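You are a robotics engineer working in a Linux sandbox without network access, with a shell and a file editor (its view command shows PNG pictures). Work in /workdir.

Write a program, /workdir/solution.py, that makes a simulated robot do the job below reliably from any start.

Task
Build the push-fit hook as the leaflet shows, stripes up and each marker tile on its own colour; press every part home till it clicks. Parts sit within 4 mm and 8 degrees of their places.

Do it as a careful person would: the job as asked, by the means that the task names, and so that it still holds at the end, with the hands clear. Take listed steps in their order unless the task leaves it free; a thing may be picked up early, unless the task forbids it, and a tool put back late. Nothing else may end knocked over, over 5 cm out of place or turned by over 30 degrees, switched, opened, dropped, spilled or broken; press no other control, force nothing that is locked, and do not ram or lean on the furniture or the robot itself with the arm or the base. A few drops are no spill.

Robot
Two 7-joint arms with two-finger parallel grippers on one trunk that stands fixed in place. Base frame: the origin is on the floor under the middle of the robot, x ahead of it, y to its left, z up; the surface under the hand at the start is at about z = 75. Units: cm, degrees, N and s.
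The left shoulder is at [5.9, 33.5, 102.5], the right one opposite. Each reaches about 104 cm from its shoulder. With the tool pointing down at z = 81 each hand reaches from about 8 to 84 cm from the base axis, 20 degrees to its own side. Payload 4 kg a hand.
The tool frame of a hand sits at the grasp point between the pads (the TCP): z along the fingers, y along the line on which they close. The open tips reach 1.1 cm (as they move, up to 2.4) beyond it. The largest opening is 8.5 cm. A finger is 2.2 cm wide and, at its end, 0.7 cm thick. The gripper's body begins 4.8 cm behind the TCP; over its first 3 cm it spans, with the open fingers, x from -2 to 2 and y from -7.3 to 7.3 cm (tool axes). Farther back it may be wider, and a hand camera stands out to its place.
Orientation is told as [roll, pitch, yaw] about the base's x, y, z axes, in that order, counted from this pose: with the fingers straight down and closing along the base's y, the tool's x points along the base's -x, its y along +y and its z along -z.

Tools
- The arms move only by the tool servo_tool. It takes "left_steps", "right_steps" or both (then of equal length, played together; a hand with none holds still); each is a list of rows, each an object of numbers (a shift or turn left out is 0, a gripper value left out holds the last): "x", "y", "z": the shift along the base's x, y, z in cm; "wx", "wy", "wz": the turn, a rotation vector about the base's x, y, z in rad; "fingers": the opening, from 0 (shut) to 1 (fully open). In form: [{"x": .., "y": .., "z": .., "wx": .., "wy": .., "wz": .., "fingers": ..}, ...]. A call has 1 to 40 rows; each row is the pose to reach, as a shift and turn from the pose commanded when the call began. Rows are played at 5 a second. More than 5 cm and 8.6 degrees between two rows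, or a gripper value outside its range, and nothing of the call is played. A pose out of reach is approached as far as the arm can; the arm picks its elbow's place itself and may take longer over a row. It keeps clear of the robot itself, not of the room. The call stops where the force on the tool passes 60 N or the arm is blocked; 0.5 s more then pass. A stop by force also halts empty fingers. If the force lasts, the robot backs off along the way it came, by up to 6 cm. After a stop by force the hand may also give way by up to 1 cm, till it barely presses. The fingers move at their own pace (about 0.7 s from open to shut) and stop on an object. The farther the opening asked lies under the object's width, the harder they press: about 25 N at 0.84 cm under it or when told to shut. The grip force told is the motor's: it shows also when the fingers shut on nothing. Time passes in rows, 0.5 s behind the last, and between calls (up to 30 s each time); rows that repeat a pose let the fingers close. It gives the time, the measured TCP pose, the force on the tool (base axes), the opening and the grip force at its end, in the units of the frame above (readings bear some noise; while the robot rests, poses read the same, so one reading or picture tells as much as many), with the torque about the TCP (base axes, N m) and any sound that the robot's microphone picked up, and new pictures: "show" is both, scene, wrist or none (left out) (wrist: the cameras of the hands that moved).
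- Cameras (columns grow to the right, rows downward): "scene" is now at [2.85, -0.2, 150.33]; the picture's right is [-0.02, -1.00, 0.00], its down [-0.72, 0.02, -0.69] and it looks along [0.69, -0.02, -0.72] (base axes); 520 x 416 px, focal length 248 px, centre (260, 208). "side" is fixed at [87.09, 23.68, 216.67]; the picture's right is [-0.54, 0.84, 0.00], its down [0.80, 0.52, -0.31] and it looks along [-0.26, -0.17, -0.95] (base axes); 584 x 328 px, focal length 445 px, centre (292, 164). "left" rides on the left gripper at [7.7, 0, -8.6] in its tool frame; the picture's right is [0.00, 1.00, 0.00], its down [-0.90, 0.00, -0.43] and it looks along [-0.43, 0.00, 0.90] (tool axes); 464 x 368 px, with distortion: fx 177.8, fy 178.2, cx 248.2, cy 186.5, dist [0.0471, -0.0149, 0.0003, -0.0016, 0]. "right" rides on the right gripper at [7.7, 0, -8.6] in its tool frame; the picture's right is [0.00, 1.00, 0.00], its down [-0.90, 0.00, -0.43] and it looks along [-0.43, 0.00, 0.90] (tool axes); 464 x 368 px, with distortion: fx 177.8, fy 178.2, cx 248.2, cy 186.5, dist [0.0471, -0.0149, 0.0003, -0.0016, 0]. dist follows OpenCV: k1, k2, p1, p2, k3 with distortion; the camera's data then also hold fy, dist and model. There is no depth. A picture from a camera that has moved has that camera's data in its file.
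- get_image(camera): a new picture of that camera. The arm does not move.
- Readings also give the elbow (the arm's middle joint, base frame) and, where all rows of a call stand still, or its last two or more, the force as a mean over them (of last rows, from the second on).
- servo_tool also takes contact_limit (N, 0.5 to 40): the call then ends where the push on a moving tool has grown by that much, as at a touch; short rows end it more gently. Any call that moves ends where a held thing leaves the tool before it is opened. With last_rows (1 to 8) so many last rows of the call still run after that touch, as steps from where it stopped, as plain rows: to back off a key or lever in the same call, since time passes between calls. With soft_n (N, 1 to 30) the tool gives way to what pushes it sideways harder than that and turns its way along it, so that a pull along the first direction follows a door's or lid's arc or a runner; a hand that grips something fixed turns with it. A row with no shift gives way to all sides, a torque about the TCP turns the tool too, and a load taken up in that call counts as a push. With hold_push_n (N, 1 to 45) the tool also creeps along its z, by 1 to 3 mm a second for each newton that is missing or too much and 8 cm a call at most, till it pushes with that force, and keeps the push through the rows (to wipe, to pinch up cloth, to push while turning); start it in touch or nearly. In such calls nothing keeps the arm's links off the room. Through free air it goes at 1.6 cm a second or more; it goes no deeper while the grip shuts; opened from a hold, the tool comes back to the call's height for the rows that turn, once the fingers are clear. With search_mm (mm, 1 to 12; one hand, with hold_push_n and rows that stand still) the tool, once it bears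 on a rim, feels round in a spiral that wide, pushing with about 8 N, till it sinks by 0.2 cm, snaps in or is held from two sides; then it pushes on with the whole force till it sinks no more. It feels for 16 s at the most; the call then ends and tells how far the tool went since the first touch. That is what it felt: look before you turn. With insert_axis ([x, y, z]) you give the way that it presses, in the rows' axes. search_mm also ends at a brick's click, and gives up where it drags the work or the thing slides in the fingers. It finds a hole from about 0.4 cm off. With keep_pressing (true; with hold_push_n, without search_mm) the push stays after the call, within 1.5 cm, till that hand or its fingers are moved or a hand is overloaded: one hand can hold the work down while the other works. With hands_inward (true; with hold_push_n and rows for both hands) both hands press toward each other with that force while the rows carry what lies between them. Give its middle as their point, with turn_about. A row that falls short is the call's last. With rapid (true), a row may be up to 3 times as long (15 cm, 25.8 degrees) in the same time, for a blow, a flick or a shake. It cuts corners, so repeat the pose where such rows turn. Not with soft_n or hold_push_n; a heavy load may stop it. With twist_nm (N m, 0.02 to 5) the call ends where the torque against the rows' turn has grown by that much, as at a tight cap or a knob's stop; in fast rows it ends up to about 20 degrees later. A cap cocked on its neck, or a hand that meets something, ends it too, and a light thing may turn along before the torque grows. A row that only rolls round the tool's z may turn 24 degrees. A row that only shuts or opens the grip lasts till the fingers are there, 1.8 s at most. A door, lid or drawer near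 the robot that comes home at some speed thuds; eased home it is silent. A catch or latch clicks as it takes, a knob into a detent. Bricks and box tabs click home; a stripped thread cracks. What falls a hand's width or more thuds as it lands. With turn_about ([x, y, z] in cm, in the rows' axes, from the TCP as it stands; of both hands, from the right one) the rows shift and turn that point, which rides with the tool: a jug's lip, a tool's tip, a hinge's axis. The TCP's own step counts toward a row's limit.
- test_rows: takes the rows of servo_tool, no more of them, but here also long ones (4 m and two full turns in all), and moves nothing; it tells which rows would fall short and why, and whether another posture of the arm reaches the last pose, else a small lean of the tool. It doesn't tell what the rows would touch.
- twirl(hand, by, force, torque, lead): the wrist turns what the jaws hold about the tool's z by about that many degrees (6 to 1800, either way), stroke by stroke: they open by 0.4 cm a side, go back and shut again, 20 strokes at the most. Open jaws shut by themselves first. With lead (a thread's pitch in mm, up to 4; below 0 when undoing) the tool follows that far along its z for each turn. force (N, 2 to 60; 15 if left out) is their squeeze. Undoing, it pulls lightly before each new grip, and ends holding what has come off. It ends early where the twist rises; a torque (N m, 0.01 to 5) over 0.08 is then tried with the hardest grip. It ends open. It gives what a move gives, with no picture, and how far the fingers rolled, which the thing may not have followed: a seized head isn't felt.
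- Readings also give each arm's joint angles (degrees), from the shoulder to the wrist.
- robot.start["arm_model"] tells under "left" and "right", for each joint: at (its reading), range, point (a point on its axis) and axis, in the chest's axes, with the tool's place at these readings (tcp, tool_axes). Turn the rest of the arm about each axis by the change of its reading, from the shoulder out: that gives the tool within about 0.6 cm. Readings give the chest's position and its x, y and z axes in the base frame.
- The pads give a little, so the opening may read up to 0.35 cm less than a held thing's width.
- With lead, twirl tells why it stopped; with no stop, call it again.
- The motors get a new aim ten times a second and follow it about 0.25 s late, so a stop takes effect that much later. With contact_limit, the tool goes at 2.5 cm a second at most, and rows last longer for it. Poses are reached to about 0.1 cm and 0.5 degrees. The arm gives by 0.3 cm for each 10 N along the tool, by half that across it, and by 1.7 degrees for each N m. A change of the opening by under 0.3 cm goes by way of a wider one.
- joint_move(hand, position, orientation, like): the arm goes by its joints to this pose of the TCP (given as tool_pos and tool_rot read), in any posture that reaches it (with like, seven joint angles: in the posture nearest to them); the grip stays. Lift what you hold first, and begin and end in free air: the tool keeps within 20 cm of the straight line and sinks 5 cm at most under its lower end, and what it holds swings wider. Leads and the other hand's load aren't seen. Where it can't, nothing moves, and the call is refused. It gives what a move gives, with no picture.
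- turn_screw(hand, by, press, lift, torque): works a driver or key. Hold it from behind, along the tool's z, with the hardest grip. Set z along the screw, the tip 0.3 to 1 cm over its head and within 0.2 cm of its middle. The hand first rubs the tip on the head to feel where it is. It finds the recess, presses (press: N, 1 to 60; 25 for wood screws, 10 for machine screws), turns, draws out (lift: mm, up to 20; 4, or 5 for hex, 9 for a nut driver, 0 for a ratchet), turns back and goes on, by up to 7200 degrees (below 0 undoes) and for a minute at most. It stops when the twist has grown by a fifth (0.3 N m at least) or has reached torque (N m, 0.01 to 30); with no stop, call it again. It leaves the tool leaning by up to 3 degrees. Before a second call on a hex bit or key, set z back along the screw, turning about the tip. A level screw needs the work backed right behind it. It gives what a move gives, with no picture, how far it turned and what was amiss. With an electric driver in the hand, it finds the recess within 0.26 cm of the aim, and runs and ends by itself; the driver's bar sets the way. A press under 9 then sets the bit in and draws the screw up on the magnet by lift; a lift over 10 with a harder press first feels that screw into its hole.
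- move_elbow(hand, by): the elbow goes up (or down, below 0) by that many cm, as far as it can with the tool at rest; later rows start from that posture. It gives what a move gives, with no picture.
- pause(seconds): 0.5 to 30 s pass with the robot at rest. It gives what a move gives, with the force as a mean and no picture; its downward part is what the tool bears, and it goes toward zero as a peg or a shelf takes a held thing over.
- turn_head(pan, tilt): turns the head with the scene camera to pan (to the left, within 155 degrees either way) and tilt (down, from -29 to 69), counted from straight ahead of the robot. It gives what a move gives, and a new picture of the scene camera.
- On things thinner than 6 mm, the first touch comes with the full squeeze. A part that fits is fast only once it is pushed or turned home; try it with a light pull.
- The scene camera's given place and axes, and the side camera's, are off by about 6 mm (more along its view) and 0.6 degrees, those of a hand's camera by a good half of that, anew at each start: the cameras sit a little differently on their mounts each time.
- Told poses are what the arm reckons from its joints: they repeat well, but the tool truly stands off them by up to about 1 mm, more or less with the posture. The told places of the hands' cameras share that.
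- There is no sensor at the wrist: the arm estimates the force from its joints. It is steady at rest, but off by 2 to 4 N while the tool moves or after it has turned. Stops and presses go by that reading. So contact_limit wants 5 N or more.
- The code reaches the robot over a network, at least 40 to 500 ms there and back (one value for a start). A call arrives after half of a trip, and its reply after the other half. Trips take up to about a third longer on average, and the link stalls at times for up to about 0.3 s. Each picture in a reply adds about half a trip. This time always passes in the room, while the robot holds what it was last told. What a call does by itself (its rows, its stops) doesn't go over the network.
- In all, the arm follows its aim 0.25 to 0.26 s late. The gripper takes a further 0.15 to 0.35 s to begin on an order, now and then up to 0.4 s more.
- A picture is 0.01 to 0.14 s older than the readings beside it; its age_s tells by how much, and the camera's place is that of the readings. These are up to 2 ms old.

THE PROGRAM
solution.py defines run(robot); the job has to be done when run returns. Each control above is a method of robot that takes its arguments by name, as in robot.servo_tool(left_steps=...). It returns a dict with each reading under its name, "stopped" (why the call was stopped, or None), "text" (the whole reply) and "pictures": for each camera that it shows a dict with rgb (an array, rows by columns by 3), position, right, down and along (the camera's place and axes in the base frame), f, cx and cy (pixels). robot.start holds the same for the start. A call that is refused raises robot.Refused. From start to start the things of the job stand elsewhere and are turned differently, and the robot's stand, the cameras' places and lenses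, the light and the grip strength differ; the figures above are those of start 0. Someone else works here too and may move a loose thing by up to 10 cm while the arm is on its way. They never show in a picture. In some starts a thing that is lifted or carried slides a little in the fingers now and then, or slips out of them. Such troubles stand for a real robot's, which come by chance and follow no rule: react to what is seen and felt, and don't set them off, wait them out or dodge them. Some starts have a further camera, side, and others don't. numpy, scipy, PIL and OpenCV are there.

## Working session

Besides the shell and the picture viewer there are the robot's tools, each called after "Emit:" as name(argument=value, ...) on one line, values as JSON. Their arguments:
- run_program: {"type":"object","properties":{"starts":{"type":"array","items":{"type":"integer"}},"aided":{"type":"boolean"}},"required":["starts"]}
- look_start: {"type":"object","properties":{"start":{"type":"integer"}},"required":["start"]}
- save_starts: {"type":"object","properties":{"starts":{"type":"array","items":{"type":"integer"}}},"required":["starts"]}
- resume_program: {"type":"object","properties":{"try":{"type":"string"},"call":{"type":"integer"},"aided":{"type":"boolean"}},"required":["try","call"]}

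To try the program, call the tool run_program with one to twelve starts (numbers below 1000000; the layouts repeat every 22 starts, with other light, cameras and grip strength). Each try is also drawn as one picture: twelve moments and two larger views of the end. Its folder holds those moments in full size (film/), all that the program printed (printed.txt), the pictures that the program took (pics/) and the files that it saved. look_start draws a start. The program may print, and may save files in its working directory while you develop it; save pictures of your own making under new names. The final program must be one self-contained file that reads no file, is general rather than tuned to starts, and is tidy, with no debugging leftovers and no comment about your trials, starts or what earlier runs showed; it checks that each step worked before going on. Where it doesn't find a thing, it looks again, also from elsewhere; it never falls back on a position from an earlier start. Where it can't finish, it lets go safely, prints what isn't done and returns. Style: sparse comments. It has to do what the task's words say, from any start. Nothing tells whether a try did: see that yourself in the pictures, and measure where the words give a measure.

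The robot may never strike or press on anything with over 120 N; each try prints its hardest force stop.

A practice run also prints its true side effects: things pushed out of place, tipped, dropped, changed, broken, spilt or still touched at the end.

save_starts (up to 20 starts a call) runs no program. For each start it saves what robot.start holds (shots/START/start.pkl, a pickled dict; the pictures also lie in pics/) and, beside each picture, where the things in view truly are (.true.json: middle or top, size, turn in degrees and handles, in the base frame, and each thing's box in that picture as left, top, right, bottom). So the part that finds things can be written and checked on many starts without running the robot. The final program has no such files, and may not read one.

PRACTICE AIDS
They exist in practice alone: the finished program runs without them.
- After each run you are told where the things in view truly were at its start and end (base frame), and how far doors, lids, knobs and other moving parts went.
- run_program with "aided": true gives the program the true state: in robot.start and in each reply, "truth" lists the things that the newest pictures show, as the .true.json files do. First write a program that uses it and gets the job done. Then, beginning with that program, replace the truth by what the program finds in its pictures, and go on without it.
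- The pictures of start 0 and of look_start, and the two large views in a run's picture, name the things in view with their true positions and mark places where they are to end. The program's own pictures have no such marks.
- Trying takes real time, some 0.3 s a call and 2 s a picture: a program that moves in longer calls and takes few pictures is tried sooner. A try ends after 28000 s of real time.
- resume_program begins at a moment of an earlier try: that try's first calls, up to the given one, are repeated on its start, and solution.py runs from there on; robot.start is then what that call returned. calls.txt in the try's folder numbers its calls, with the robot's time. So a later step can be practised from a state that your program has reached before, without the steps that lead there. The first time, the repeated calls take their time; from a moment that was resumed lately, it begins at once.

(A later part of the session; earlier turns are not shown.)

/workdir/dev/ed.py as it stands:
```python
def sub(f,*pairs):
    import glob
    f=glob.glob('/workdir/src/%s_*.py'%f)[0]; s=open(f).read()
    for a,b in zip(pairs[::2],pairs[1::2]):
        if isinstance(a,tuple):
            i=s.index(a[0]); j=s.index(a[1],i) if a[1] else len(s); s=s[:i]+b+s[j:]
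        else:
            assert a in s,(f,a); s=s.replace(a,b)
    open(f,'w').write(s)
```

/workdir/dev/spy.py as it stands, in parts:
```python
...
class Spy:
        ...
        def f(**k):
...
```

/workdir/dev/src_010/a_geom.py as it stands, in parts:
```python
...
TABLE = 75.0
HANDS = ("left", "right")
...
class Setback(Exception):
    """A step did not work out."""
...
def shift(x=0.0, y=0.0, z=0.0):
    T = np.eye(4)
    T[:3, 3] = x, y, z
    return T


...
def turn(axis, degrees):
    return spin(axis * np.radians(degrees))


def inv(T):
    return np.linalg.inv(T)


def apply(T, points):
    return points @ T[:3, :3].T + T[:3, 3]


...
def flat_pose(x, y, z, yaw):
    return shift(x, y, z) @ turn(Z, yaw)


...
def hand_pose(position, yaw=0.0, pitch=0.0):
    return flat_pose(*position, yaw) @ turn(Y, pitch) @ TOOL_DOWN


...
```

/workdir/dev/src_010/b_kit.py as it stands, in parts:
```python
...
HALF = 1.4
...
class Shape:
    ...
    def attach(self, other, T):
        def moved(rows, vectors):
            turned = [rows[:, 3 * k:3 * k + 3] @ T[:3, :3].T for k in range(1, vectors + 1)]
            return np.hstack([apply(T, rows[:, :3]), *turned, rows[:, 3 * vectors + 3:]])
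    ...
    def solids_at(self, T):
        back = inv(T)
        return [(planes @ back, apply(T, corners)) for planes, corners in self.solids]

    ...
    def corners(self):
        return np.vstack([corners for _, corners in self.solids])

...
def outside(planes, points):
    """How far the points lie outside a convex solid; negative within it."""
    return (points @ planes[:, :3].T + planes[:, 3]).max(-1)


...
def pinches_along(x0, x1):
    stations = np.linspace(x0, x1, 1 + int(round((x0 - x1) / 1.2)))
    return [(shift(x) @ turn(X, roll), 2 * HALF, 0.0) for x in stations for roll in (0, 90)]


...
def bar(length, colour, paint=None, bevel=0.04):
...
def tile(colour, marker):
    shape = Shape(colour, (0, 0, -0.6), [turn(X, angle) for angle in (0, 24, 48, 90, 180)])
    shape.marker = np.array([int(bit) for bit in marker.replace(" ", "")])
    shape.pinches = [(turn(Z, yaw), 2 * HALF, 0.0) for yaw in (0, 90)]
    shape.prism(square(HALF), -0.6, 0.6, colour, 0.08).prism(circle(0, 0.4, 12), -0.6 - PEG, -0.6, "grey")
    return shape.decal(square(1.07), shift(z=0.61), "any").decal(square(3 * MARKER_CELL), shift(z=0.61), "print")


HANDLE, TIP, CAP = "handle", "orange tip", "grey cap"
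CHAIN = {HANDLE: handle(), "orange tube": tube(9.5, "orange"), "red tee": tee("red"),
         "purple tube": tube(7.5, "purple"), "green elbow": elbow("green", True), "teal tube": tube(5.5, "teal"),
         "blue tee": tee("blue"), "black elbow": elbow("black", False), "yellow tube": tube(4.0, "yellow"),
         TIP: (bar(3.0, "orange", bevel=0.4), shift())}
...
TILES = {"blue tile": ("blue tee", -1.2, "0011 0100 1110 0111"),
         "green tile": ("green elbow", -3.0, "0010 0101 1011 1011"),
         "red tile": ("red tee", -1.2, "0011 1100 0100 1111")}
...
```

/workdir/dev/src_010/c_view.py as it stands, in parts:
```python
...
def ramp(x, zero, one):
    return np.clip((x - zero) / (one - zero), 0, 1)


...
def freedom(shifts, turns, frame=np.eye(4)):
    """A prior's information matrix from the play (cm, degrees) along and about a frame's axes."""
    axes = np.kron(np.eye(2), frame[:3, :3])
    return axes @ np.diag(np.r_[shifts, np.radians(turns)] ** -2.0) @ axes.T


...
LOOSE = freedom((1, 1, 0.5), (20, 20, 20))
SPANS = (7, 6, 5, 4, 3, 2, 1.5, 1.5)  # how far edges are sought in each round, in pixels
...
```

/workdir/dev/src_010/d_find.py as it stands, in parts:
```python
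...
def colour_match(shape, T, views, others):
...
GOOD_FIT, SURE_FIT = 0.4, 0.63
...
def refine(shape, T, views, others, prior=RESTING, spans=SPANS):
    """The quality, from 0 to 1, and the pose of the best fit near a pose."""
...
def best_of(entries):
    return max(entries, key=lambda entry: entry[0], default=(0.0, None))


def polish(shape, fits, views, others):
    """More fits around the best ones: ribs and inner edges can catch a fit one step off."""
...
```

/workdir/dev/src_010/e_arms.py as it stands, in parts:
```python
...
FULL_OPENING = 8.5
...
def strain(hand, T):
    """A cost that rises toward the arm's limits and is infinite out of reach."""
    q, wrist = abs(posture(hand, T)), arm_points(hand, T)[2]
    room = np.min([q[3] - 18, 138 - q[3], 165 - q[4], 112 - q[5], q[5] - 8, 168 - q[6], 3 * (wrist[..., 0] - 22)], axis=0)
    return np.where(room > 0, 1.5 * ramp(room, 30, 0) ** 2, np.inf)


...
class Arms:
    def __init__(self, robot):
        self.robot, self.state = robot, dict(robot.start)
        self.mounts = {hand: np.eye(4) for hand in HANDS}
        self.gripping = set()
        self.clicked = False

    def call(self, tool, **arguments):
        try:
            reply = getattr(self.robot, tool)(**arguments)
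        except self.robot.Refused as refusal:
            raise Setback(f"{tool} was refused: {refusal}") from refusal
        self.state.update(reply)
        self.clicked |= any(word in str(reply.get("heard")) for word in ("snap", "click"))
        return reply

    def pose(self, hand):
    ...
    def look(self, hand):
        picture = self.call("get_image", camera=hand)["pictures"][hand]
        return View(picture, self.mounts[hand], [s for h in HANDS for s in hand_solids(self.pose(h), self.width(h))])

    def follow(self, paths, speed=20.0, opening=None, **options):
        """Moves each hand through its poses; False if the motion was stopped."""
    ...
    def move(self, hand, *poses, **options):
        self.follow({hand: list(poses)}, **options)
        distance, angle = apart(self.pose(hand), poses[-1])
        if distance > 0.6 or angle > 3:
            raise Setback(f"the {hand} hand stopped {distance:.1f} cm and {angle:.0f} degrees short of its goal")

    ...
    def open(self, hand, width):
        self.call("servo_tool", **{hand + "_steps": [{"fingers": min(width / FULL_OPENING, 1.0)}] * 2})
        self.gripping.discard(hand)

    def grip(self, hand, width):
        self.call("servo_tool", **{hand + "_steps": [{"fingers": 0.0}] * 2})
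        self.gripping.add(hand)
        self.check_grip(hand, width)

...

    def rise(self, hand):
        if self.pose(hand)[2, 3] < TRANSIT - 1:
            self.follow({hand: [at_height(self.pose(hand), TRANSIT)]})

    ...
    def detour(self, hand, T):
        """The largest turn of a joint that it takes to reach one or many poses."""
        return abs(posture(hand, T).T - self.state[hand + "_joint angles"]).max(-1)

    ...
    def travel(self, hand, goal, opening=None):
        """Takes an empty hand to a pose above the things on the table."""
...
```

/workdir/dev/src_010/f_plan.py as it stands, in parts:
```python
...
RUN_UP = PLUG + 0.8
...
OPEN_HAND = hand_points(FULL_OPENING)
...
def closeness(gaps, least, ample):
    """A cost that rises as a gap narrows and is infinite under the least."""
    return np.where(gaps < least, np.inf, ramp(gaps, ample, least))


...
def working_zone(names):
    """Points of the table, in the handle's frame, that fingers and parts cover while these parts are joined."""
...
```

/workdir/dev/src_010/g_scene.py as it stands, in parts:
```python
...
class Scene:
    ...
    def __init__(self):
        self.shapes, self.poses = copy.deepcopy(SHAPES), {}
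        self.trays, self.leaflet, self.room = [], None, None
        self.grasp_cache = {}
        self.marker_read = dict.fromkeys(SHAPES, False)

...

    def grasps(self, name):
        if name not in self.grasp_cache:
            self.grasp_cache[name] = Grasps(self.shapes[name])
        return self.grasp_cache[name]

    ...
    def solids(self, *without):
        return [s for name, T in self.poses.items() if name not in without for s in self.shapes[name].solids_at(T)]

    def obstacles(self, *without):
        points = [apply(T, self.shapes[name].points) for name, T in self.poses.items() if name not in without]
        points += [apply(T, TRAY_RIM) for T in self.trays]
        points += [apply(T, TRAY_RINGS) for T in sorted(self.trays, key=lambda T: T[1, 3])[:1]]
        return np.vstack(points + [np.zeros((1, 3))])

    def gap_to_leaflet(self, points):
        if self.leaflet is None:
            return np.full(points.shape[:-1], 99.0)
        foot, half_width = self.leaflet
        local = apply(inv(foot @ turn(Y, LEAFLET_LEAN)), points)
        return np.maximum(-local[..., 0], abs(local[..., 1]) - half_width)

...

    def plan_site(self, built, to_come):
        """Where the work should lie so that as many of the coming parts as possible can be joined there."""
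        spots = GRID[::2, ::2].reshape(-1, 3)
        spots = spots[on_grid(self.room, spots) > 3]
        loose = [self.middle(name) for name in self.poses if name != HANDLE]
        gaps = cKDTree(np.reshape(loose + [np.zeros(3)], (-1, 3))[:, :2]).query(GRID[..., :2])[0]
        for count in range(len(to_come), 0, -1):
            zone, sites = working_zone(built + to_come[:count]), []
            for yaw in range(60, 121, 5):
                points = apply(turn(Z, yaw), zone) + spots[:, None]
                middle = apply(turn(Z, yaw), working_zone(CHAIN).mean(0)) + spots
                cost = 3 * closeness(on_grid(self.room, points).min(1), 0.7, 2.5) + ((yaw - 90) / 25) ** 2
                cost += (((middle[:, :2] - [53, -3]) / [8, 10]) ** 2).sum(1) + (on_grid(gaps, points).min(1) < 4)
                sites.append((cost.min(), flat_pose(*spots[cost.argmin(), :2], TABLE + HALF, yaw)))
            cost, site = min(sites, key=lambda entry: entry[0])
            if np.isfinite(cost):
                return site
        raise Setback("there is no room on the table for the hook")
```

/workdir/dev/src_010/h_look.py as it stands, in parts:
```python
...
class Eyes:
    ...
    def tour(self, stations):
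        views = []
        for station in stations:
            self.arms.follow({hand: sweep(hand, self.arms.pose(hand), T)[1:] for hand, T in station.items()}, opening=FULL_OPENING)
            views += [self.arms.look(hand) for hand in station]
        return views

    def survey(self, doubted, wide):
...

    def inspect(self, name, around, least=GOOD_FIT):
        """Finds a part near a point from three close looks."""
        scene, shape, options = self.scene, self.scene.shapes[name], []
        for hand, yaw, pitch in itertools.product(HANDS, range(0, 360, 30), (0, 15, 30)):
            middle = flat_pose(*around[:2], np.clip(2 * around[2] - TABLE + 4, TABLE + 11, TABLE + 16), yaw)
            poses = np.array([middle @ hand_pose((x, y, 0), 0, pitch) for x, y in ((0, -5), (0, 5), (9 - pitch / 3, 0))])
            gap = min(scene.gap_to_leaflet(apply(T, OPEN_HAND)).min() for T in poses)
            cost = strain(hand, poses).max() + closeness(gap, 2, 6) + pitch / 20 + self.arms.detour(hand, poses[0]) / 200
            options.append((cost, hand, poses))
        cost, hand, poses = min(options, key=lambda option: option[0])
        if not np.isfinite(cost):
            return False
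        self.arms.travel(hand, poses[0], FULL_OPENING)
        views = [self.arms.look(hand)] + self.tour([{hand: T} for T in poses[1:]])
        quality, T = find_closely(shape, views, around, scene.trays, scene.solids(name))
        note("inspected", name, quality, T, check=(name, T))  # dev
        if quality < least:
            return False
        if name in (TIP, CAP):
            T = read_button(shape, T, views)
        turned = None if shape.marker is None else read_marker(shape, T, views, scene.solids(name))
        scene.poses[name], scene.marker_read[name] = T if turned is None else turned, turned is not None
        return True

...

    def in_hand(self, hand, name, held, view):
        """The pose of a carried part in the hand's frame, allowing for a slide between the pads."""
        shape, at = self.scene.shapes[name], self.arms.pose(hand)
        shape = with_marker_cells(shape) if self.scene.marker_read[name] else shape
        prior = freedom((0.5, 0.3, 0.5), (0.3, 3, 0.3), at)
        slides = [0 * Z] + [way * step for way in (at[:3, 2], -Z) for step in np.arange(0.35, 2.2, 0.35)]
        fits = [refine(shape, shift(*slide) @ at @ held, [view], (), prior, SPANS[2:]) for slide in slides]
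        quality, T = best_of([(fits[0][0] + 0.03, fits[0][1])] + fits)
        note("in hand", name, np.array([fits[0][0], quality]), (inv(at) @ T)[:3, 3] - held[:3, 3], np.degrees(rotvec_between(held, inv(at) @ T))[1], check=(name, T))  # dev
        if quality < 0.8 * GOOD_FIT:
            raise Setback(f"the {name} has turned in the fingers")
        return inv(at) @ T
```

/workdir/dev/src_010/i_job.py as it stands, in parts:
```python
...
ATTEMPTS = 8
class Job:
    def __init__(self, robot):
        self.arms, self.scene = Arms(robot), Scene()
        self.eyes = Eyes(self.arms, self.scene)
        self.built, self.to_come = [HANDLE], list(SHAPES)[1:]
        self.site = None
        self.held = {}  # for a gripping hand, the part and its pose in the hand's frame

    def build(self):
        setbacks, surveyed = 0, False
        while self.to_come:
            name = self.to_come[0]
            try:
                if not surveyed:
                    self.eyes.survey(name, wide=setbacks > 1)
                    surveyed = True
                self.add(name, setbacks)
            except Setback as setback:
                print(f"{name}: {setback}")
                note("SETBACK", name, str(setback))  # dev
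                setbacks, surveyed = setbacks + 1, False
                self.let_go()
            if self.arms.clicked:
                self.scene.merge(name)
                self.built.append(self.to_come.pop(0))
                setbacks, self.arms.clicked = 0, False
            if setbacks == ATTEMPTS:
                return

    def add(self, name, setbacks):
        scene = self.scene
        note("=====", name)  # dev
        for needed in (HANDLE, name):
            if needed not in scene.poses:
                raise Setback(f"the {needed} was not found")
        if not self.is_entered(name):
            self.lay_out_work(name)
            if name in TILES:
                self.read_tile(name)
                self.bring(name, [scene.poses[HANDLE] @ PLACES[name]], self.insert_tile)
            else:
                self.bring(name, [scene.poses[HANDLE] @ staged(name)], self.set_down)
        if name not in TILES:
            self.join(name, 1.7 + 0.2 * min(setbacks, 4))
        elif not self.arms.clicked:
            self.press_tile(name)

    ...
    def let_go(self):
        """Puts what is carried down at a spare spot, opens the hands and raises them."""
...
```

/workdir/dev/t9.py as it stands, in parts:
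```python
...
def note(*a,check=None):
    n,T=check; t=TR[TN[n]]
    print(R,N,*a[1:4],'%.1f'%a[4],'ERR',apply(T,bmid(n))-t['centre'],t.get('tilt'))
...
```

```bash
cd /workdir && cat dev/spy.py dev/truth.py; ls runs | tail -12; grep -n -i "pop" runs/010_start9/raw.txt | head; sed -n '/===== grey cap/,$p' runs/010_start9/out.txt | head -40
```

```text
import pickle,time
np.set_printoptions(suppress=True,precision=2,linewidth=200)
SPY=None
def note(*a,check=None):
    s=SPY
    if s is None: return
    o=[hs(x) if isinstance(x,np.ndarray) and x.shape==(4,4) else '%.2f'%x if isinstance(x,(float,np.floating)) else str(x) for x in a]
    if check and check[1] is not None and TN[check[0]] in s.truth:
        n,T=check; t=s.truth[TN[n]]
        o.append('ERR %s y%.1f t%.0f/%s'%(apply(T,bmid(n))-t['centre'],wrap(heading(T)-heading(tpose(n,s.truth))),tilt_of(T),t.get('tilt')))
    if check: s.fits.append((s.n,a[0],check))
    print('[%d %.0fs]'%(s.n,s.clock),*o,file=s.out)
class Spy:
    def __init__(s,robot):
        global SPY; SPY=s
        s.r=robot; s.start=robot.start; s.Refused=robot.Refused; s.n=0; s.clock=0; s.truth={}; s.pics={}; s.fits=[]
        s.out=open('out.txt','w',buffering=1); s.raw=open('raw.txt','w',buffering=1); s.t0=time.process_time(); s.w0=time.time()
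    def __getattr__(s,tool):
        def f(**k):
            s.n+=1
            try: r=getattr(s.r,tool)(**k)
            except s.Refused as e:
                note('REFUSED',tool,str(e)[:200]); raise
            s.clock=r.get('clock',s.clock)
            if r.get('pictures'):
                for t in r.get('truth') or []: s.truth[t['name']]=t
            print(s.n,tool,{a:((len(b),{c:round(d,2) for c,d in b[-1].items()}) if 'steps' in a else np.round(b,1).tolist() if isinstance(b,list) else b) for a,b in k.items()},'=>',r['text'].replace('\n',' | ')[:1200] if tool!='get_image' else '',file=s.raw)
            if r['stopped'] or r.get('heard'): note('  *',tool,r['stopped'],r.get('heard'))
            if tool=='get_image':
                j=s.job; s.pics[s.n]=dict(cam=k['camera'],pic={a:b for a,b in r['pictures'][k['camera']].items() if a!='rgb'},read={a:b for a,b in j.arms.state.items() if 'tool' in a or 'width' in a or 'joint' in a},truth=dict(s.truth),poses=dict(j.scene.poses),built=list(j.built),png=cv2.imencode('.png',np.asarray(r['pictures'][k['camera']]['rgb']))[1])
                if len(s.pics)%10==0: s.dump()
            return r
        return f
    def dump(s):
        j=s.job; pickle.dump(dict(pics=s.pics,fits=s.fits,mounts=j.arms.mounts,trays=j.scene.trays,leaflet=j.scene.leaflet,room=j.scene.room,site=j.site),open('log.pkl','wb'))
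    def finish(s):
        s.dump(); print('calls',s.n,'clock %.0f cpu %.0f wall %.0f'%(s.clock,time.process_time()-s.t0,time.time()-s.w0))
TN={n:n.replace('tube','striped tube').replace('tile','marker tile').replace('handle','tool handle').replace('cap','end cap') for n in SHAPES}
def bmid(n): c=SHAPES[n].corners; return (c.min(0)+c.max(0))/2
def tpose(n,truth):
    t=truth[TN[n]]
    yaw=t['yaw']+(0 if n==HANDLE else 180 if n=='blue tile' else 90)
    return flat_pose(*t['centre'],yaw)@shift(*-bmid(n))
def hs(T):
    return '(%.1f %.1f %.1f y%.0f p%.0f r%.0f)'%(*T[:3,3],heading(T),-np.degrees(np.arcsin(np.clip(-T[2,0],-1,1))),np.degrees(np.arcsin(np.clip(T[2,1],-1,1))))
009_start1
009_start15
009_start2
009_start21
009_start3
009_start9
010_start1
010_start15
010_start2
010_start21
010_start3
010_start9
400:400 servo_tool {'right_steps': (2, {'fingers': 0.0})} => clock: 747.5 | left_tool_pos: [43.98, 46.02, 91.96] | left_tool_rot: [0.0, 0.2, 80.2] | left_wrist_force: [-0.8, -1.2, 0.3] | left_mean force: [-0.76, -1.52, 0.4] | left_wrist_torque: [0.18, -0.15, -0.01] | left_gripper_width: 4.4 | left_gripper_force: 0.2 | left_joint angles: [-53.8, 29.7, -50.0, 104.6, 26.3, 58.2, 93.0] | left_elbow: [17.43, 49.91, 139.3] | right_tool_pos: [62.84, -1.14, 77.78] | right_tool_rot: [-0.3, 0.0, 90.4] | right_wrist_force: [-1.0, -2.0, 3.0] | right_mean force: [-0.78, -2.32, 2.8] | right_wrist_torque: [0.41, -0.11, 0.22] | right_gripper_width: 2.81 | right_gripper_force: 30.9 | right_joint angles: [19.6, 63.9, -25.4, 54.6, 25.2, 65.7, -131.8] | right_elbow: [41.73, -20.89, 121.19] | right joints allow a turn about the tool's z of: [70.0, -320.0] | chest position: [-0.02, 0.0, 102.49] | chest axes: [[1.0, 0.0, 0.0], [0.0, 1.0, 0.0], [0.0, 0.0, 1.0]] | head pan, tilt: [0.0, 50.5] |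 heard: pop
[378 705s] ===== grey cap
[378 705s] carry grey cap left (58.3 42.1 78.1 y175 p-0 r-0) (63.2 21.2 77.7 y90 p0 r0)
[384 716s] tracked grey cap 0.51 [0.03 0.37] ERR [-0.01  0.05 -0.  ] y0.4 t0/90
[389 724s] in hand grey cap [0.48 0.51] [-0.07  0.05  0.04] 2.56 ERR [0.02 0.11 0.02] y0.0 t3/90
[391 729s]   * servo_tool stopped in row 12 (left hand): the force on the tool changed by as much as was asked; the commanded pose now lies on the row's line, as far along as the tool got None
[391 729s] set down 0.16
[393 731s] join right (63.0 -1.4 77.7 y90 p-0 r0) (63.2 21.2 77.7 y90 p0 r0)
[398 743s] tracked handle 0.74 [0.42 0.62] ERR [-0.03  0.01  0.  ] y0.1 t0/0
[400 748s]   * servo_tool None pop
[403 752s] tracked grey cap 0.64 [0.08 0.42] ERR [-0.08  0.11 -0.  ] y-0.9 t0/90
[403 752s] tracked handle 0.79 [0.03 0.02] ERR [-0.04  0.04  0.  ] y0.2 t0/0
[406 756s] gripped 0.44 [ 0.03 -0.06 -0.  ] ERR [-0.01  0.09 -0.  ] y0.4 t0/90
[408 758s] advance 1.80 0.61 False -0.91 0.30
[409 760s] advance 1.61 0.12 False -9.60 5.21
[410 761s]   * servo_tool None snap
[410 761s] advance 0.70 0.04 True -13.91 7.50
[411 762s] advance -1.40 0.02 True -1.40 4.50
[414 767s] ===== blue tile
[424 780s] inspected blue tile 0.83 (49.9 -29.6 76.8 y59 p0 r0) ERR [-0.04  0.1  -0.  ] y-90.1 t0/0
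[424 780s] carry blue tile right (49.9 -29.6 78.1 y149 p-0 r-0) (52.6 -17.3 81.1 y90 p-0 r0)
[428 787s] tracked blue tile 0.73 [0.02 0.08] ERR [-0.04  0.11 -0.  ] y-0.2 t0/0
[434 796s] in hand blue tile [0.7  0.73] [-0.09  0.04  0.1 ] -0.15 ERR [-0.    0.13 -0.15] y-0.0 t0/1
[434 796s] tracked handle 0.41 [0.52 0.14] ERR [-0.28 -0.32  0.  ] y0.0 t0/0
[434 796s] host 0.31 [0.12 0.04 0.  ]
[438 802s] peg [ 0.03 -0.03 -0.7 ] False [-1.1  1.4  0.5]
[438 802s] peg [ 0.03 -0.03 -0.7 ] False [-1.1  1.4  0.5]
[441 804s] in hand blue tile [0.7  0.73] [0.03 0.03 0.03] 0.25 ERR [-0.07  0.17 -0.15] y-0.0 t0/1
[441 804s] tracked handle 0.77 [0.65 0.91] ERR [ 0.14 -0.73  0.  ] y-0.9 t0/0
[441 804s] host 0.00 [0.   0.03 0.  ]
[444 808s] peg [-0.01 -0.01 -0.52] False [-2.3 -2.5 -0.2]
[444 808s] peg [-0.01 -0.01 -0.52] False [-2.3 -2.5 -0.2]
[444 808s] peg [-0.01 -0.01 -0.52] False [-2.3 -2.5 -0.2]
[445 810s]   * servo_tool None snap
[445 810s] peg [-0.05 -0.01  0.11] True [-0.2  0.5  2.9]
[447 812s] ===== green tile
[455 821s] inspected green tile 0.84 (48.4 2.5 76.8 y60 p0 r0) ERR [-0.08  0.11  0.  ] y90.3 t0/0
[455 821s] carry green tile right (48.7 2.3 78.1 y150 p-15 r-0) (62.5 -17.8 81.1 y-91 p-15 r-0)
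[459 827s] tracked green tile 0.74 [0.02 0.29] ERR [-0.06  0.11  0.  ] y0.0 t0/0
[465 839s] in hand green tile [0.64 0.69] [ 0.09 -0.04  0.12] -0.23 ERR [-0.07 -0.   -0.06] y0.3 t0/0
[465 839s] tracked handle 0.74 [0.09 0.05] ERR [ 0.22 -0.69  0.  ] y-0.9 t0/0
```

```bash
cd /workdir && cat dev/t10.py dev/show.py dev/pic.py; grep -h SETBACK runs/010_start*/out.txt; tail -3 runs/010_start*/calls.txt 2>/dev/null | head -30; ls runs/010_start9 | head -20
```

```text
from util import *
names=list(SHAPES); HOST={n:names[i-1] for i,n in enumerate(names)}; HOST[CAP]=HANDLE
rows=[]
for R in sys.argv[1:]:
    l=Log(R)
    for i,(N,tag,(name,T)) in enumerate(l.fits):
        if tag!='gripped': continue
        v=l.view(N); S=l.scene(N); work=S.poses[HANDLE]; host=HOST[name]; v0=l.view(l.fits[i-1][0]); S.poses[name]=T
        others=S.solids(HANDLE)+[s for p in v.built if p!=host for s in SHAPES[p].solids_at(work@PLACES[p])]
        ax=(work@PLACES[name])[:3,:2]
        ep=(apply(T,bmid(name))-v.truth[TN[name]]['centre'])@ax
        def e(H): return (apply(H,bmid(host))-v.truth[TN[host]]['centre'])@ax-ep
        P=freedom((.07,.07,.002),(.02,.02,.05))
        o=[e(work@PLACES[host])]; k=[]
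        for V in ([v],[v0,v]):
            (H,),s=fit([(SHAPES[host],work@PLACES[host],P,others)],V,SPANS[3:]); o.append(e(H)); k.append(s[0])
        rows.append(np.ravel(o)); 
        if abs(np.ravel(o)[1::2]).max()>0.11: print(R,N,name,np.ravel(o),np.array(k),len(visible_edges(v,SHAPES[host],H,others)[0]))
rows=np.array(rows); print(len(rows),'rms',np.sqrt((rows**2).mean(0)).round(3),'max',abs(rows).max(0))
from util import *
# show.py run:call[:k] ... draws the k-th logged fit at that call
I=[];L={}
for a in sys.argv[1:]:
    r,n,*k=a.split(':'); n=int(n); l=L.setdefault(r,None) or Log(r); L[r]=l
    f=[f for f in l.fits if f[0]==n][int(k[0]) if k else -1]; name,T=f[2]; v=l.view(n); S=l.scene(n)
    c=apply(T,S.shapes[name].middle); s=5 if name!=HANDLE else 2
    I.append(draw(v,[(S.shapes[name],T,S.solids(name))],s,(c,200)))
mont(I,min(4,len(I)),'/workdir/tmp/a.png',1,False)
from util import *
I=[];L={}
for a in sys.argv[1:]:
    r,n=a.split(':'); l=L.get(r) or Log(r); L[r]=l
    I.append(cv2.imdecode(l.pics[int(n)]['png'],1))
mont(I,min(4,len(I)),'/workdir/tmp/a.png',1,False)
[392 840s] SETBACK grey cap the work has moved
[66 124s] SETBACK orange tube the right hand stopped 8.3 cm and 120 degrees short of its goal
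[173 319s] SETBACK red tee the red tee is not where it was
[233 537s] SETBACK teal tube the teal tube is not where it was
[404 963s] SETBACK orange tip the plug does not enter the socket
calls.txt
film
film.png
log.pkl
out.txt
pics
printed.txt
raw.txt
solution.py
```

```bash
cd /workdir && cat > tmp/e1.py <<'EOF'
import sys; sys.path.insert(0,'dev')
from ed import sub
sub('b',
'''        self.pinches += [(T @ frame, width, cost) for frame, width, cost in other.pinches if abs(frame[2, 1]) < 0.5]
''','''        self.pinches += [(T @ frame, width, cost) for frame, width, cost in other.pinches]
''',
'''        self.edges = np.vstack([self.edges, moved(other.edges, 3)])
        return self
''','''        self.edges = np.vstack([self.edges, moved(other.edges, 3)])
''',
'int(round((x0 - x1) / 1.2)))','round(x0 - x1))',
'pinches_along(-1.3, min(-1.3, 1.0 - length))','pinches_along(-1.5, 1.5 - length) if length >= 3 else pinches_along(-1.35, -1.35)',
'pinches_along(-1.3, -8.7)','pinches_along(-1.5, -8.5)',
('def lay_out_kit','TRAY = '),
'''def lay_out_kit():
    """Each part's shape, place in the handle's frame and host, in the leaflet's order."""
    shapes, places, hosts, seat = {}, {}, dict(zip(list(CHAIN)[1:], CHAIN)), shift()
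    for name, (shape, onward) in CHAIN.items():
        shapes[name], places[name], seat = shape, seat, seat @ onward
    shapes[CAP], places[CAP], hosts[CAP] = bar(1.8, "grey", bevel=0.4), turn(Z, 180), HANDLE
    for name, (host, x, marker) in TILES.items():
        shapes[name], hosts[name] = tile(shapes[host].colour, marker), host
        places[name] = shift(*apply(places[host], np.array([x, 0, 2 * HALF + 0.6])))
    return shapes, places, hosts


def assembly(names):
    """The shape of joined parts, in the frame of the first."""
    whole, back = copy.deepcopy(SHAPES[names[0]]), inv(PLACES[names[0]])
    joints = np.array([(back @ T)[:3, 3] for T in PLACES.values()])
    for name in names[1:]:
        whole.attach(SHAPES[name], back @ PLACES[name])
    if len(names) > 1:
        whole.attitudes = [np.eye(4)]
        # A pad that overlaps a joint can prise it open.
        whole.pinches = [(frame, width, cost) for frame, width, cost in whole.pinches
                         if abs(frame[2, 1]) < 0.5 and np.linalg.norm(joints - frame[:3, 3], axis=1).min() > 1.45]
    return whole


SHAPES, PLACES, HOSTS = lay_out_kit()
''')
sub('c','''GRIPPED = freedom((1, 1, 0.002), (0.02, 0.02, 0.15))
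''','''GRIPPED = freedom((1, 1, 0.002), (0.02, 0.02, 0.15))
JOINED = freedom((0.07, 0.07, 0.002), (0.02, 0.02, 0.05))
''')
sub('d',
('    body = apply(T, shape.solids[0][1])','def best_of'),
'''    return support * colour_match(shape, T, views, others), T


def try_pose(shape, seed, views, others, *options):
    """Like refine, but a fit that lies within another part is worthless."""
    quality, T = refine(shape, seed, views, others, *options)
    body = apply(T, shape.solids[0][1])
    core = np.vstack([body.mean(0) + share * (body - body.mean(0)) for share in (0.2, 0.6)])
    bodies = [planes for planes, corners in others if np.ptp(corners[:, 2]) > 2.2 or len(corners) == 8 and np.ptp(corners[:, 2]) < 2]
    return quality * ramp(sum((outside(planes, core) < -0.2).mean() for planes in bodies), 0.2, 0.02), T


''',
'more += [refine(','more += [try_pose(',
'polish(shape, [refine(','polish(shape, [try_pose(',
'quality, T = refine(shape, seed, views, others, LOOSE','quality, T = try_pose(shape, seed, views, others, LOOSE')
EOF
grep -n "refine(" src/*.py
```

```text
src/d_find.py:143:def refine(shape, T, views, others, prior=RESTING, spans=SPANS):
src/d_find.py:163:        more += [refine(shape, seed, views, others) for seed in seeds]
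src/d_find.py:173:            found = polish(shape, [refine(shape, T, views, others) for T in seeds], views, others)
src/d_find.py:181:        quality, T = refine(shape, seed, views, others, LOOSE, np.geomspace(9, 1.5, 14))
src/h_look.py:36:        trays = [refine(TRAY, T, views + closer, scene.solids())[1] for T in find_trays(views + closer)]
src/h_look.py:73:            quality, T = refine(scene.shapes[name], scene.poses.pop(name), nearest_views(views, last_seen[name]), scene.solids())
src/h_look.py:114:        quality, T = refine(scene.shapes[name], before, views, scene.solids(name))
src/h_look.py:128:        fits = [refine(shape, shift(*slide) @ at @ held, [view], (), prior, SPANS[2:]) for slide in slides]
src/i_job.py:217:        quality, seen = refine(SHAPES[name], T, [arms.look(pusher)], scene.solids(name), GRIPPED, SPANS[3:])
src/i_job.py:258:        _, T = refine(SHAPES[host], scene.poses[HANDLE] @ PLACES[host], [view], around + scene.solids(HANDLE), GRIPPED, SPANS[4:])
```

```bash
cd /workdir && python - <<'EOF'
s=open('tmp/e1.py').read()
a=s.index("    bodies = [planes for planes"); b=s.index("0.2, 0.02), T",a)
s=s[:a]+"    return quality * ramp(sum((outside(planes, core) < -0.25).mean() for planes, _ in others), "+s[b:]
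open('tmp/e1.py','w').write(s)
EOF
python tmp/e1.py && cat > tmp/e2.py <<'EOF'
import sys; sys.path.insert(0,'dev')
from ed import sub
sub('e',
'        self.clicked = False\n','        self.clicked = self.popped = False\n',
'''        return reply
''','''        self.popped |= "pop" in str(reply.get("heard"))
        return reply
''',
'''        self.follow({hand: list(poses)}, **options)
''','''        self.follow({hand: list(poses)}, **options)
        self.check_grips()
''',
'        self.gripping = set()\n','        self.gripping = {}  # for a closed hand, the width of what it holds\n',
'self.gripping.discard(hand)','self.gripping.pop(hand, None)',
('        self.gripping.add(hand)','    def rise'),
'''        self.gripping[hand] = width
        self.check_grips()

    def check_grips(self):
        for hand, width in self.gripping.items():
            if abs(self.width(hand) - width) > 0.45:
                raise Setback(f"the {hand} fingers are {self.width(hand):.1f} cm apart instead of {width:.1f}")

''')
sub('g',
('        self.shapes, self.poses = copy','    def grasps'),
'''        self.shapes, self.poses = dict(SHAPES), {}
        self.members = {name: [name] for name in SHAPES}
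        self.trays, self.leaflet, self.room = [], None, None
        self.grasp_cache = {}
        self.marker_read = dict.fromkeys(SHAPES, False)

    @property
    def built(self):
        return self.members[HANDLE]

    @property
    def to_come(self):
        return [name for name in HOSTS if name in self.members]

    def group(self, names):
        names = [name for name in SHAPES if name in names]
        self.members[names[0]], self.shapes[names[0]] = names, assembly(names)
        self.grasp_cache.pop(names[0], None)

    def merge(self, name):
        self.group(self.built + self.members.pop(name))
        del self.shapes[name]
        self.poses.pop(name, None)

    def split(self, name, pose):
        """Makes a part, with all that it carries, a body of its own again."""
        tail = [name]
        for part in self.built[1:]:
            if HOSTS[part] in tail:
                tail.append(part)
        self.group(tail)
        self.group(set(self.built) - set(tail))
        self.poses[name] = pose

''',
'''    def obstacles(self''','''    def solids_around(self, member):
        others = (SHAPES[name].solids_at(self.poses[HANDLE] @ PLACES[name]) for name in self.built if name != member)
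        return sum(others, self.solids(HANDLE))

    def obstacles(self''',
'def plan_site(self, built, to_come):','def plan_site(self):',
'range(len(to_come), 0, -1)','range(len(self.to_come), 0, -1)',
'working_zone(built + to_come[:count])','working_zone(self.built + self.to_come[:count])')
EOF
python tmp/e2.py; sed -n 60,70p runs/010_start*/raw.txt >/dev/null; grep -l "left the tool" runs/010_start*/raw.txt; grep -h "left the tool" runs/0{08,09,10}_start*/raw.txt | sed 's/.*\(_gripper_width: [0-9.]*\).*\(_gripper_width: [0-9.]*\).*head pan/\1 \2/' | cut -c1-400; sed -n '/===== orange tip/,/===== grey cap/p' $(grep -l "does not enter" runs/010*/out.txt) | head -50
```

```text
runs/010_start15/raw.txt
_gripper_width: 4.4 _gripper_width: 0.0, tilt: [-1.4, 46.0] | stopped in row 15 (right hand): the held thing left the tool; the commanded pose is now the measured one
_gripper_width: 8.52 _gripper_width: 0.0, tilt: [-11.9, 44.6] | stopped in row 9 (right hand): the held thing left the tool; the commanded pose is now the measured one
[364 874s] ===== orange tip
[364 874s] carry orange tip left (50.3 28.6 78.1 y161 p0 r-0) (35.6 -15.1 77.7 y119 p0 r0)
[370 887s] tracked orange tip 0.61 [0.08 0.38] ERR [-0.2  -0.05 -0.  ] y0.4 t0/90
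[375 899s] in hand orange tip [0.54 0.57] [-0.01  0.09  0.07] 1.72 ERR [-0.25 -0.02 -0.06] y-0.2 t2/90
[377 905s] set down 0.13
[379 909s] join right (49.1 -21.0 78.0 y-151 p-15 r-0) (35.2 -14.5 77.7 y119 p0 r0)
[384 922s] tracked handle 0.74 [0.09 0.16] ERR [-0.01 -0.01  0.  ] y-0.0 t0/0
[389 935s] tracked orange tip 0.64 [0.07 0.18] ERR [-0.2 -0.  -0. ] y-0.0 t0/90
[389 935s] tracked handle 0.64 [0.08 0.1 ] ERR [-0.07 -0.13 -0.  ] y0.0 t0/0
[392 941s] gripped 0.59 [-0.02 -0.11 -0.  ] ERR [-0.14 -0.01 -0.  ] y-0.2 t0/90
[394 945s]   * servo_tool stopped in row 4 (left hand): the force on the tool changed by as much as was asked; the commanded pose now lies on the row's line, as far along as the tool got None
[394 945s] advance 1.80 2.05 False -0.66 -1.34
[396 948s]   * servo_tool stopped in row 5 (left hand): the force on the tool changed by as much as was asked; the commanded pose now lies on the row's line, as far along as the tool got None
[396 948s] advance 1.80 2.08 False -1.40 -1.23
[398 952s] advance 1.80 1.34 False -5.79 0.84
[400 956s]   * servo_tool stopped in row 5 (left hand): the force on the tool changed by as much as was asked; the commanded pose now lies on the row's line, as far along as the tool got None
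[400 956s] advance 1.80 2.03 False -0.03 -0.44
[402 959s]   * servo_tool stopped in row 5 (left hand): the force on the tool changed by as much as was asked; the commanded pose now lies on the row's line, as far along as the tool got None
[402 959s] advance 1.80 2.07 False -3.09 1.20
[404 963s] advance 1.80 1.61 False -1.50 -0.54
[404 963s] SETBACK orange tip the plug does not enter the socket
[433 1024s] inspected orange tip 0.70 (37.0 -18.4 76.4 y-61 p0 r0) ERR [-0.2  -0.04 -0.  ] y-0.1 t0/90
[433 1024s] ===== orange tip
[433 1024s] join right (43.9 -24.7 77.7 y-149 p0 r-0) (35.5 -15.8 78.1 y119 p30 r-0)
[438 1040s] tracked handle 0.80 [0.16 0.19] ERR [ 0.   -0.09 -0.  ] y-0.2 t0/0
[443 1056s] tracked orange tip 0.74 [0.07 0.32] ERR [-0.22  0.03 -0.  ] y0.2 t0/90
[443 1056s] tracked handle 0.68 [0.16 0.17] ERR [-0.14 -0.12 -0.  ] y0.0 t0/0
[446 1062s] gripped 0.63 [-0.07 -0.12 -0.  ] ERR [-0.21  0.   -0.  ] y0.4 t0/90
[448 1067s] advance 1.80 0.88 False -3.36 2.95
[449 1069s]   * servo_tool None snap
[449 1069s] advance 1.88 0.14 True -14.98 10.43
[450 1070s] advance -0.70 0.16 True -5.20 8.30
[453 1076s] ===== grey cap
```

```bash
cd /workdir && cat > tmp/e3.py <<'EOF'
import sys; sys.path.insert(0,'dev')
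from ed import sub
sub('e',
'''        self.popped |= "pop" in str(reply.get("heard"))
''','''        if "pop" in str(reply.get("heard")):
            self.popped = True
            raise Setback("a joint has popped open")
''',
'''        self.call("servo_tool", **{hand + "_steps": [{"fingers": 0.0}] * 2})
        self.gripping[hand] = width
''','''        self.gripping[hand] = width
        self.call("servo_tool", **{hand + "_steps": [{"fingers": 0.0}] * 2})
''')
sub('h',
('    def inspect(','        quality, T = find_closely'),
'''    def close_views(self, around):
        """Three close looks at a point, or none if it is out of reach."""
        options = []
        for hand, yaw, pitch in itertools.product(HANDS, range(0, 360, 30), (0, 15, 30)):
            middle = flat_pose(*around[:2], np.clip(2 * around[2] - TABLE + 4, TABLE + 11, TABLE + 16), yaw)
            poses = np.array([middle @ hand_pose((x, y, 0), 0, pitch) for x, y in ((0, -5), (0, 5), (9 - pitch / 3, 0))])
            gap = min(self.scene.gap_to_leaflet(apply(T, OPEN_HAND)).min() for T in poses)
            cost = strain(hand, poses).max() + closeness(gap, 2, 6) + pitch / 20 + self.arms.detour(hand, poses[0]) / 200
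            options.append((cost, hand, poses))
        cost, hand, poses = min(options, key=lambda option: option[0])
        if not np.isfinite(cost):
            return []
        self.arms.travel(hand, poses[0], FULL_OPENING)
        return [self.arms.look(hand)] + self.tour([{hand: T} for T in poses[1:]])

    def inspect(self, name, around, least=GOOD_FIT):
        """Finds a part near a point from close by."""
        scene, shape, views = self.scene, self.scene.shapes[name], self.close_views(around)
        if not views:
            return False
''',
'''    def in_hand(''','''    def track_host(self, name, views):
        """Shifts the work so that the member which is to take a part fits best, since the joints have some play."""
        scene, host = self.scene, HOSTS[name]
        _, T = refine(SHAPES[host], scene.poses[HANDLE] @ PLACES[host], views, scene.solids_around(host), JOINED, SPANS[3:])
        note("host", _, (inv(scene.poses[HANDLE] @ PLACES[host]) @ T)[:3, 3], check=(host, T))  # dev
        scene.poses[HANDLE] = T @ inv(PLACES[host])

    def check_joints(self, limit):
        """Looks along the work and splits it at the joint that gapes most, if by more than the limit."""
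        scene, poses, gaps, seen_from = self.scene, {}, [], np.zeros(3)
        for name in [name for name in scene.built if name not in TILES]:
            work = poses[HOSTS[name]] @ inv(PLACES[HOSTS[name]]) if name in HOSTS else scene.poses[HANDLE]
            scene.poses[HANDLE], seat = work, work @ PLACES[name]
            if np.linalg.norm(apply(seat, SHAPES[name].middle) - seen_from) > 10:
                seen_from = apply(seat, SHAPES[name].middle)
                views = self.close_views(seen_from)
            others = [(planes + [0, 0, 0, 0.15], corners) for planes, corners in scene.solids_around(name)]
            fits = [refine(SHAPES[name], seat @ shift(-gap), views, others) for gap in np.arange(0, RUN_UP, 0.6)]
            _, poses[name] = best_of([(fits[0][0] + 0.03, fits[0][1])] + fits)
            gaps.append((-(inv(seat) @ poses[name])[0, 3], name))
            note("joint", name, gaps[-1][0], np.array([f[0] for f in fits]), check=(name, poses[name]))  # dev
        scene.poses[HANDLE] = poses[HANDLE]
        gap, name = best_of(gaps[1:])
        if gap > limit:
            scene.split(name, poses[name])

    def in_hand(''')
sub('i',
("        self.built, self.to_come = [HANDLE]","    def add(self"),
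'''        self.site = None
        self.held = {}  # for a gripping hand, the part and its pose in the hand's frame

    def build(self):
        arms, scene = self.arms, self.scene
        tries, surveyed = dict.fromkeys(SHAPES, 0), False
        while scene.to_come and tries[scene.to_come[0]] < ATTEMPTS:
            name = scene.to_come[0]
            try:
                if arms.popped:
                    self.review()
                elif not surveyed:
                    self.let_go()
                    self.eyes.survey(name, wide=tries[name] > 1)
                    surveyed = True
                    continue
                else:
                    self.add(name, tries[name])
            except Setback as setback:
                print(f"{name}: {setback}")
                note("SETBACK", name, str(setback))  # dev
                surveyed = False
            tries[name] += 1
            if arms.clicked:
                scene.merge(name)
                arms.clicked = False

''')
EOF
python tmp/e3.py
```

```text
(no output)
```

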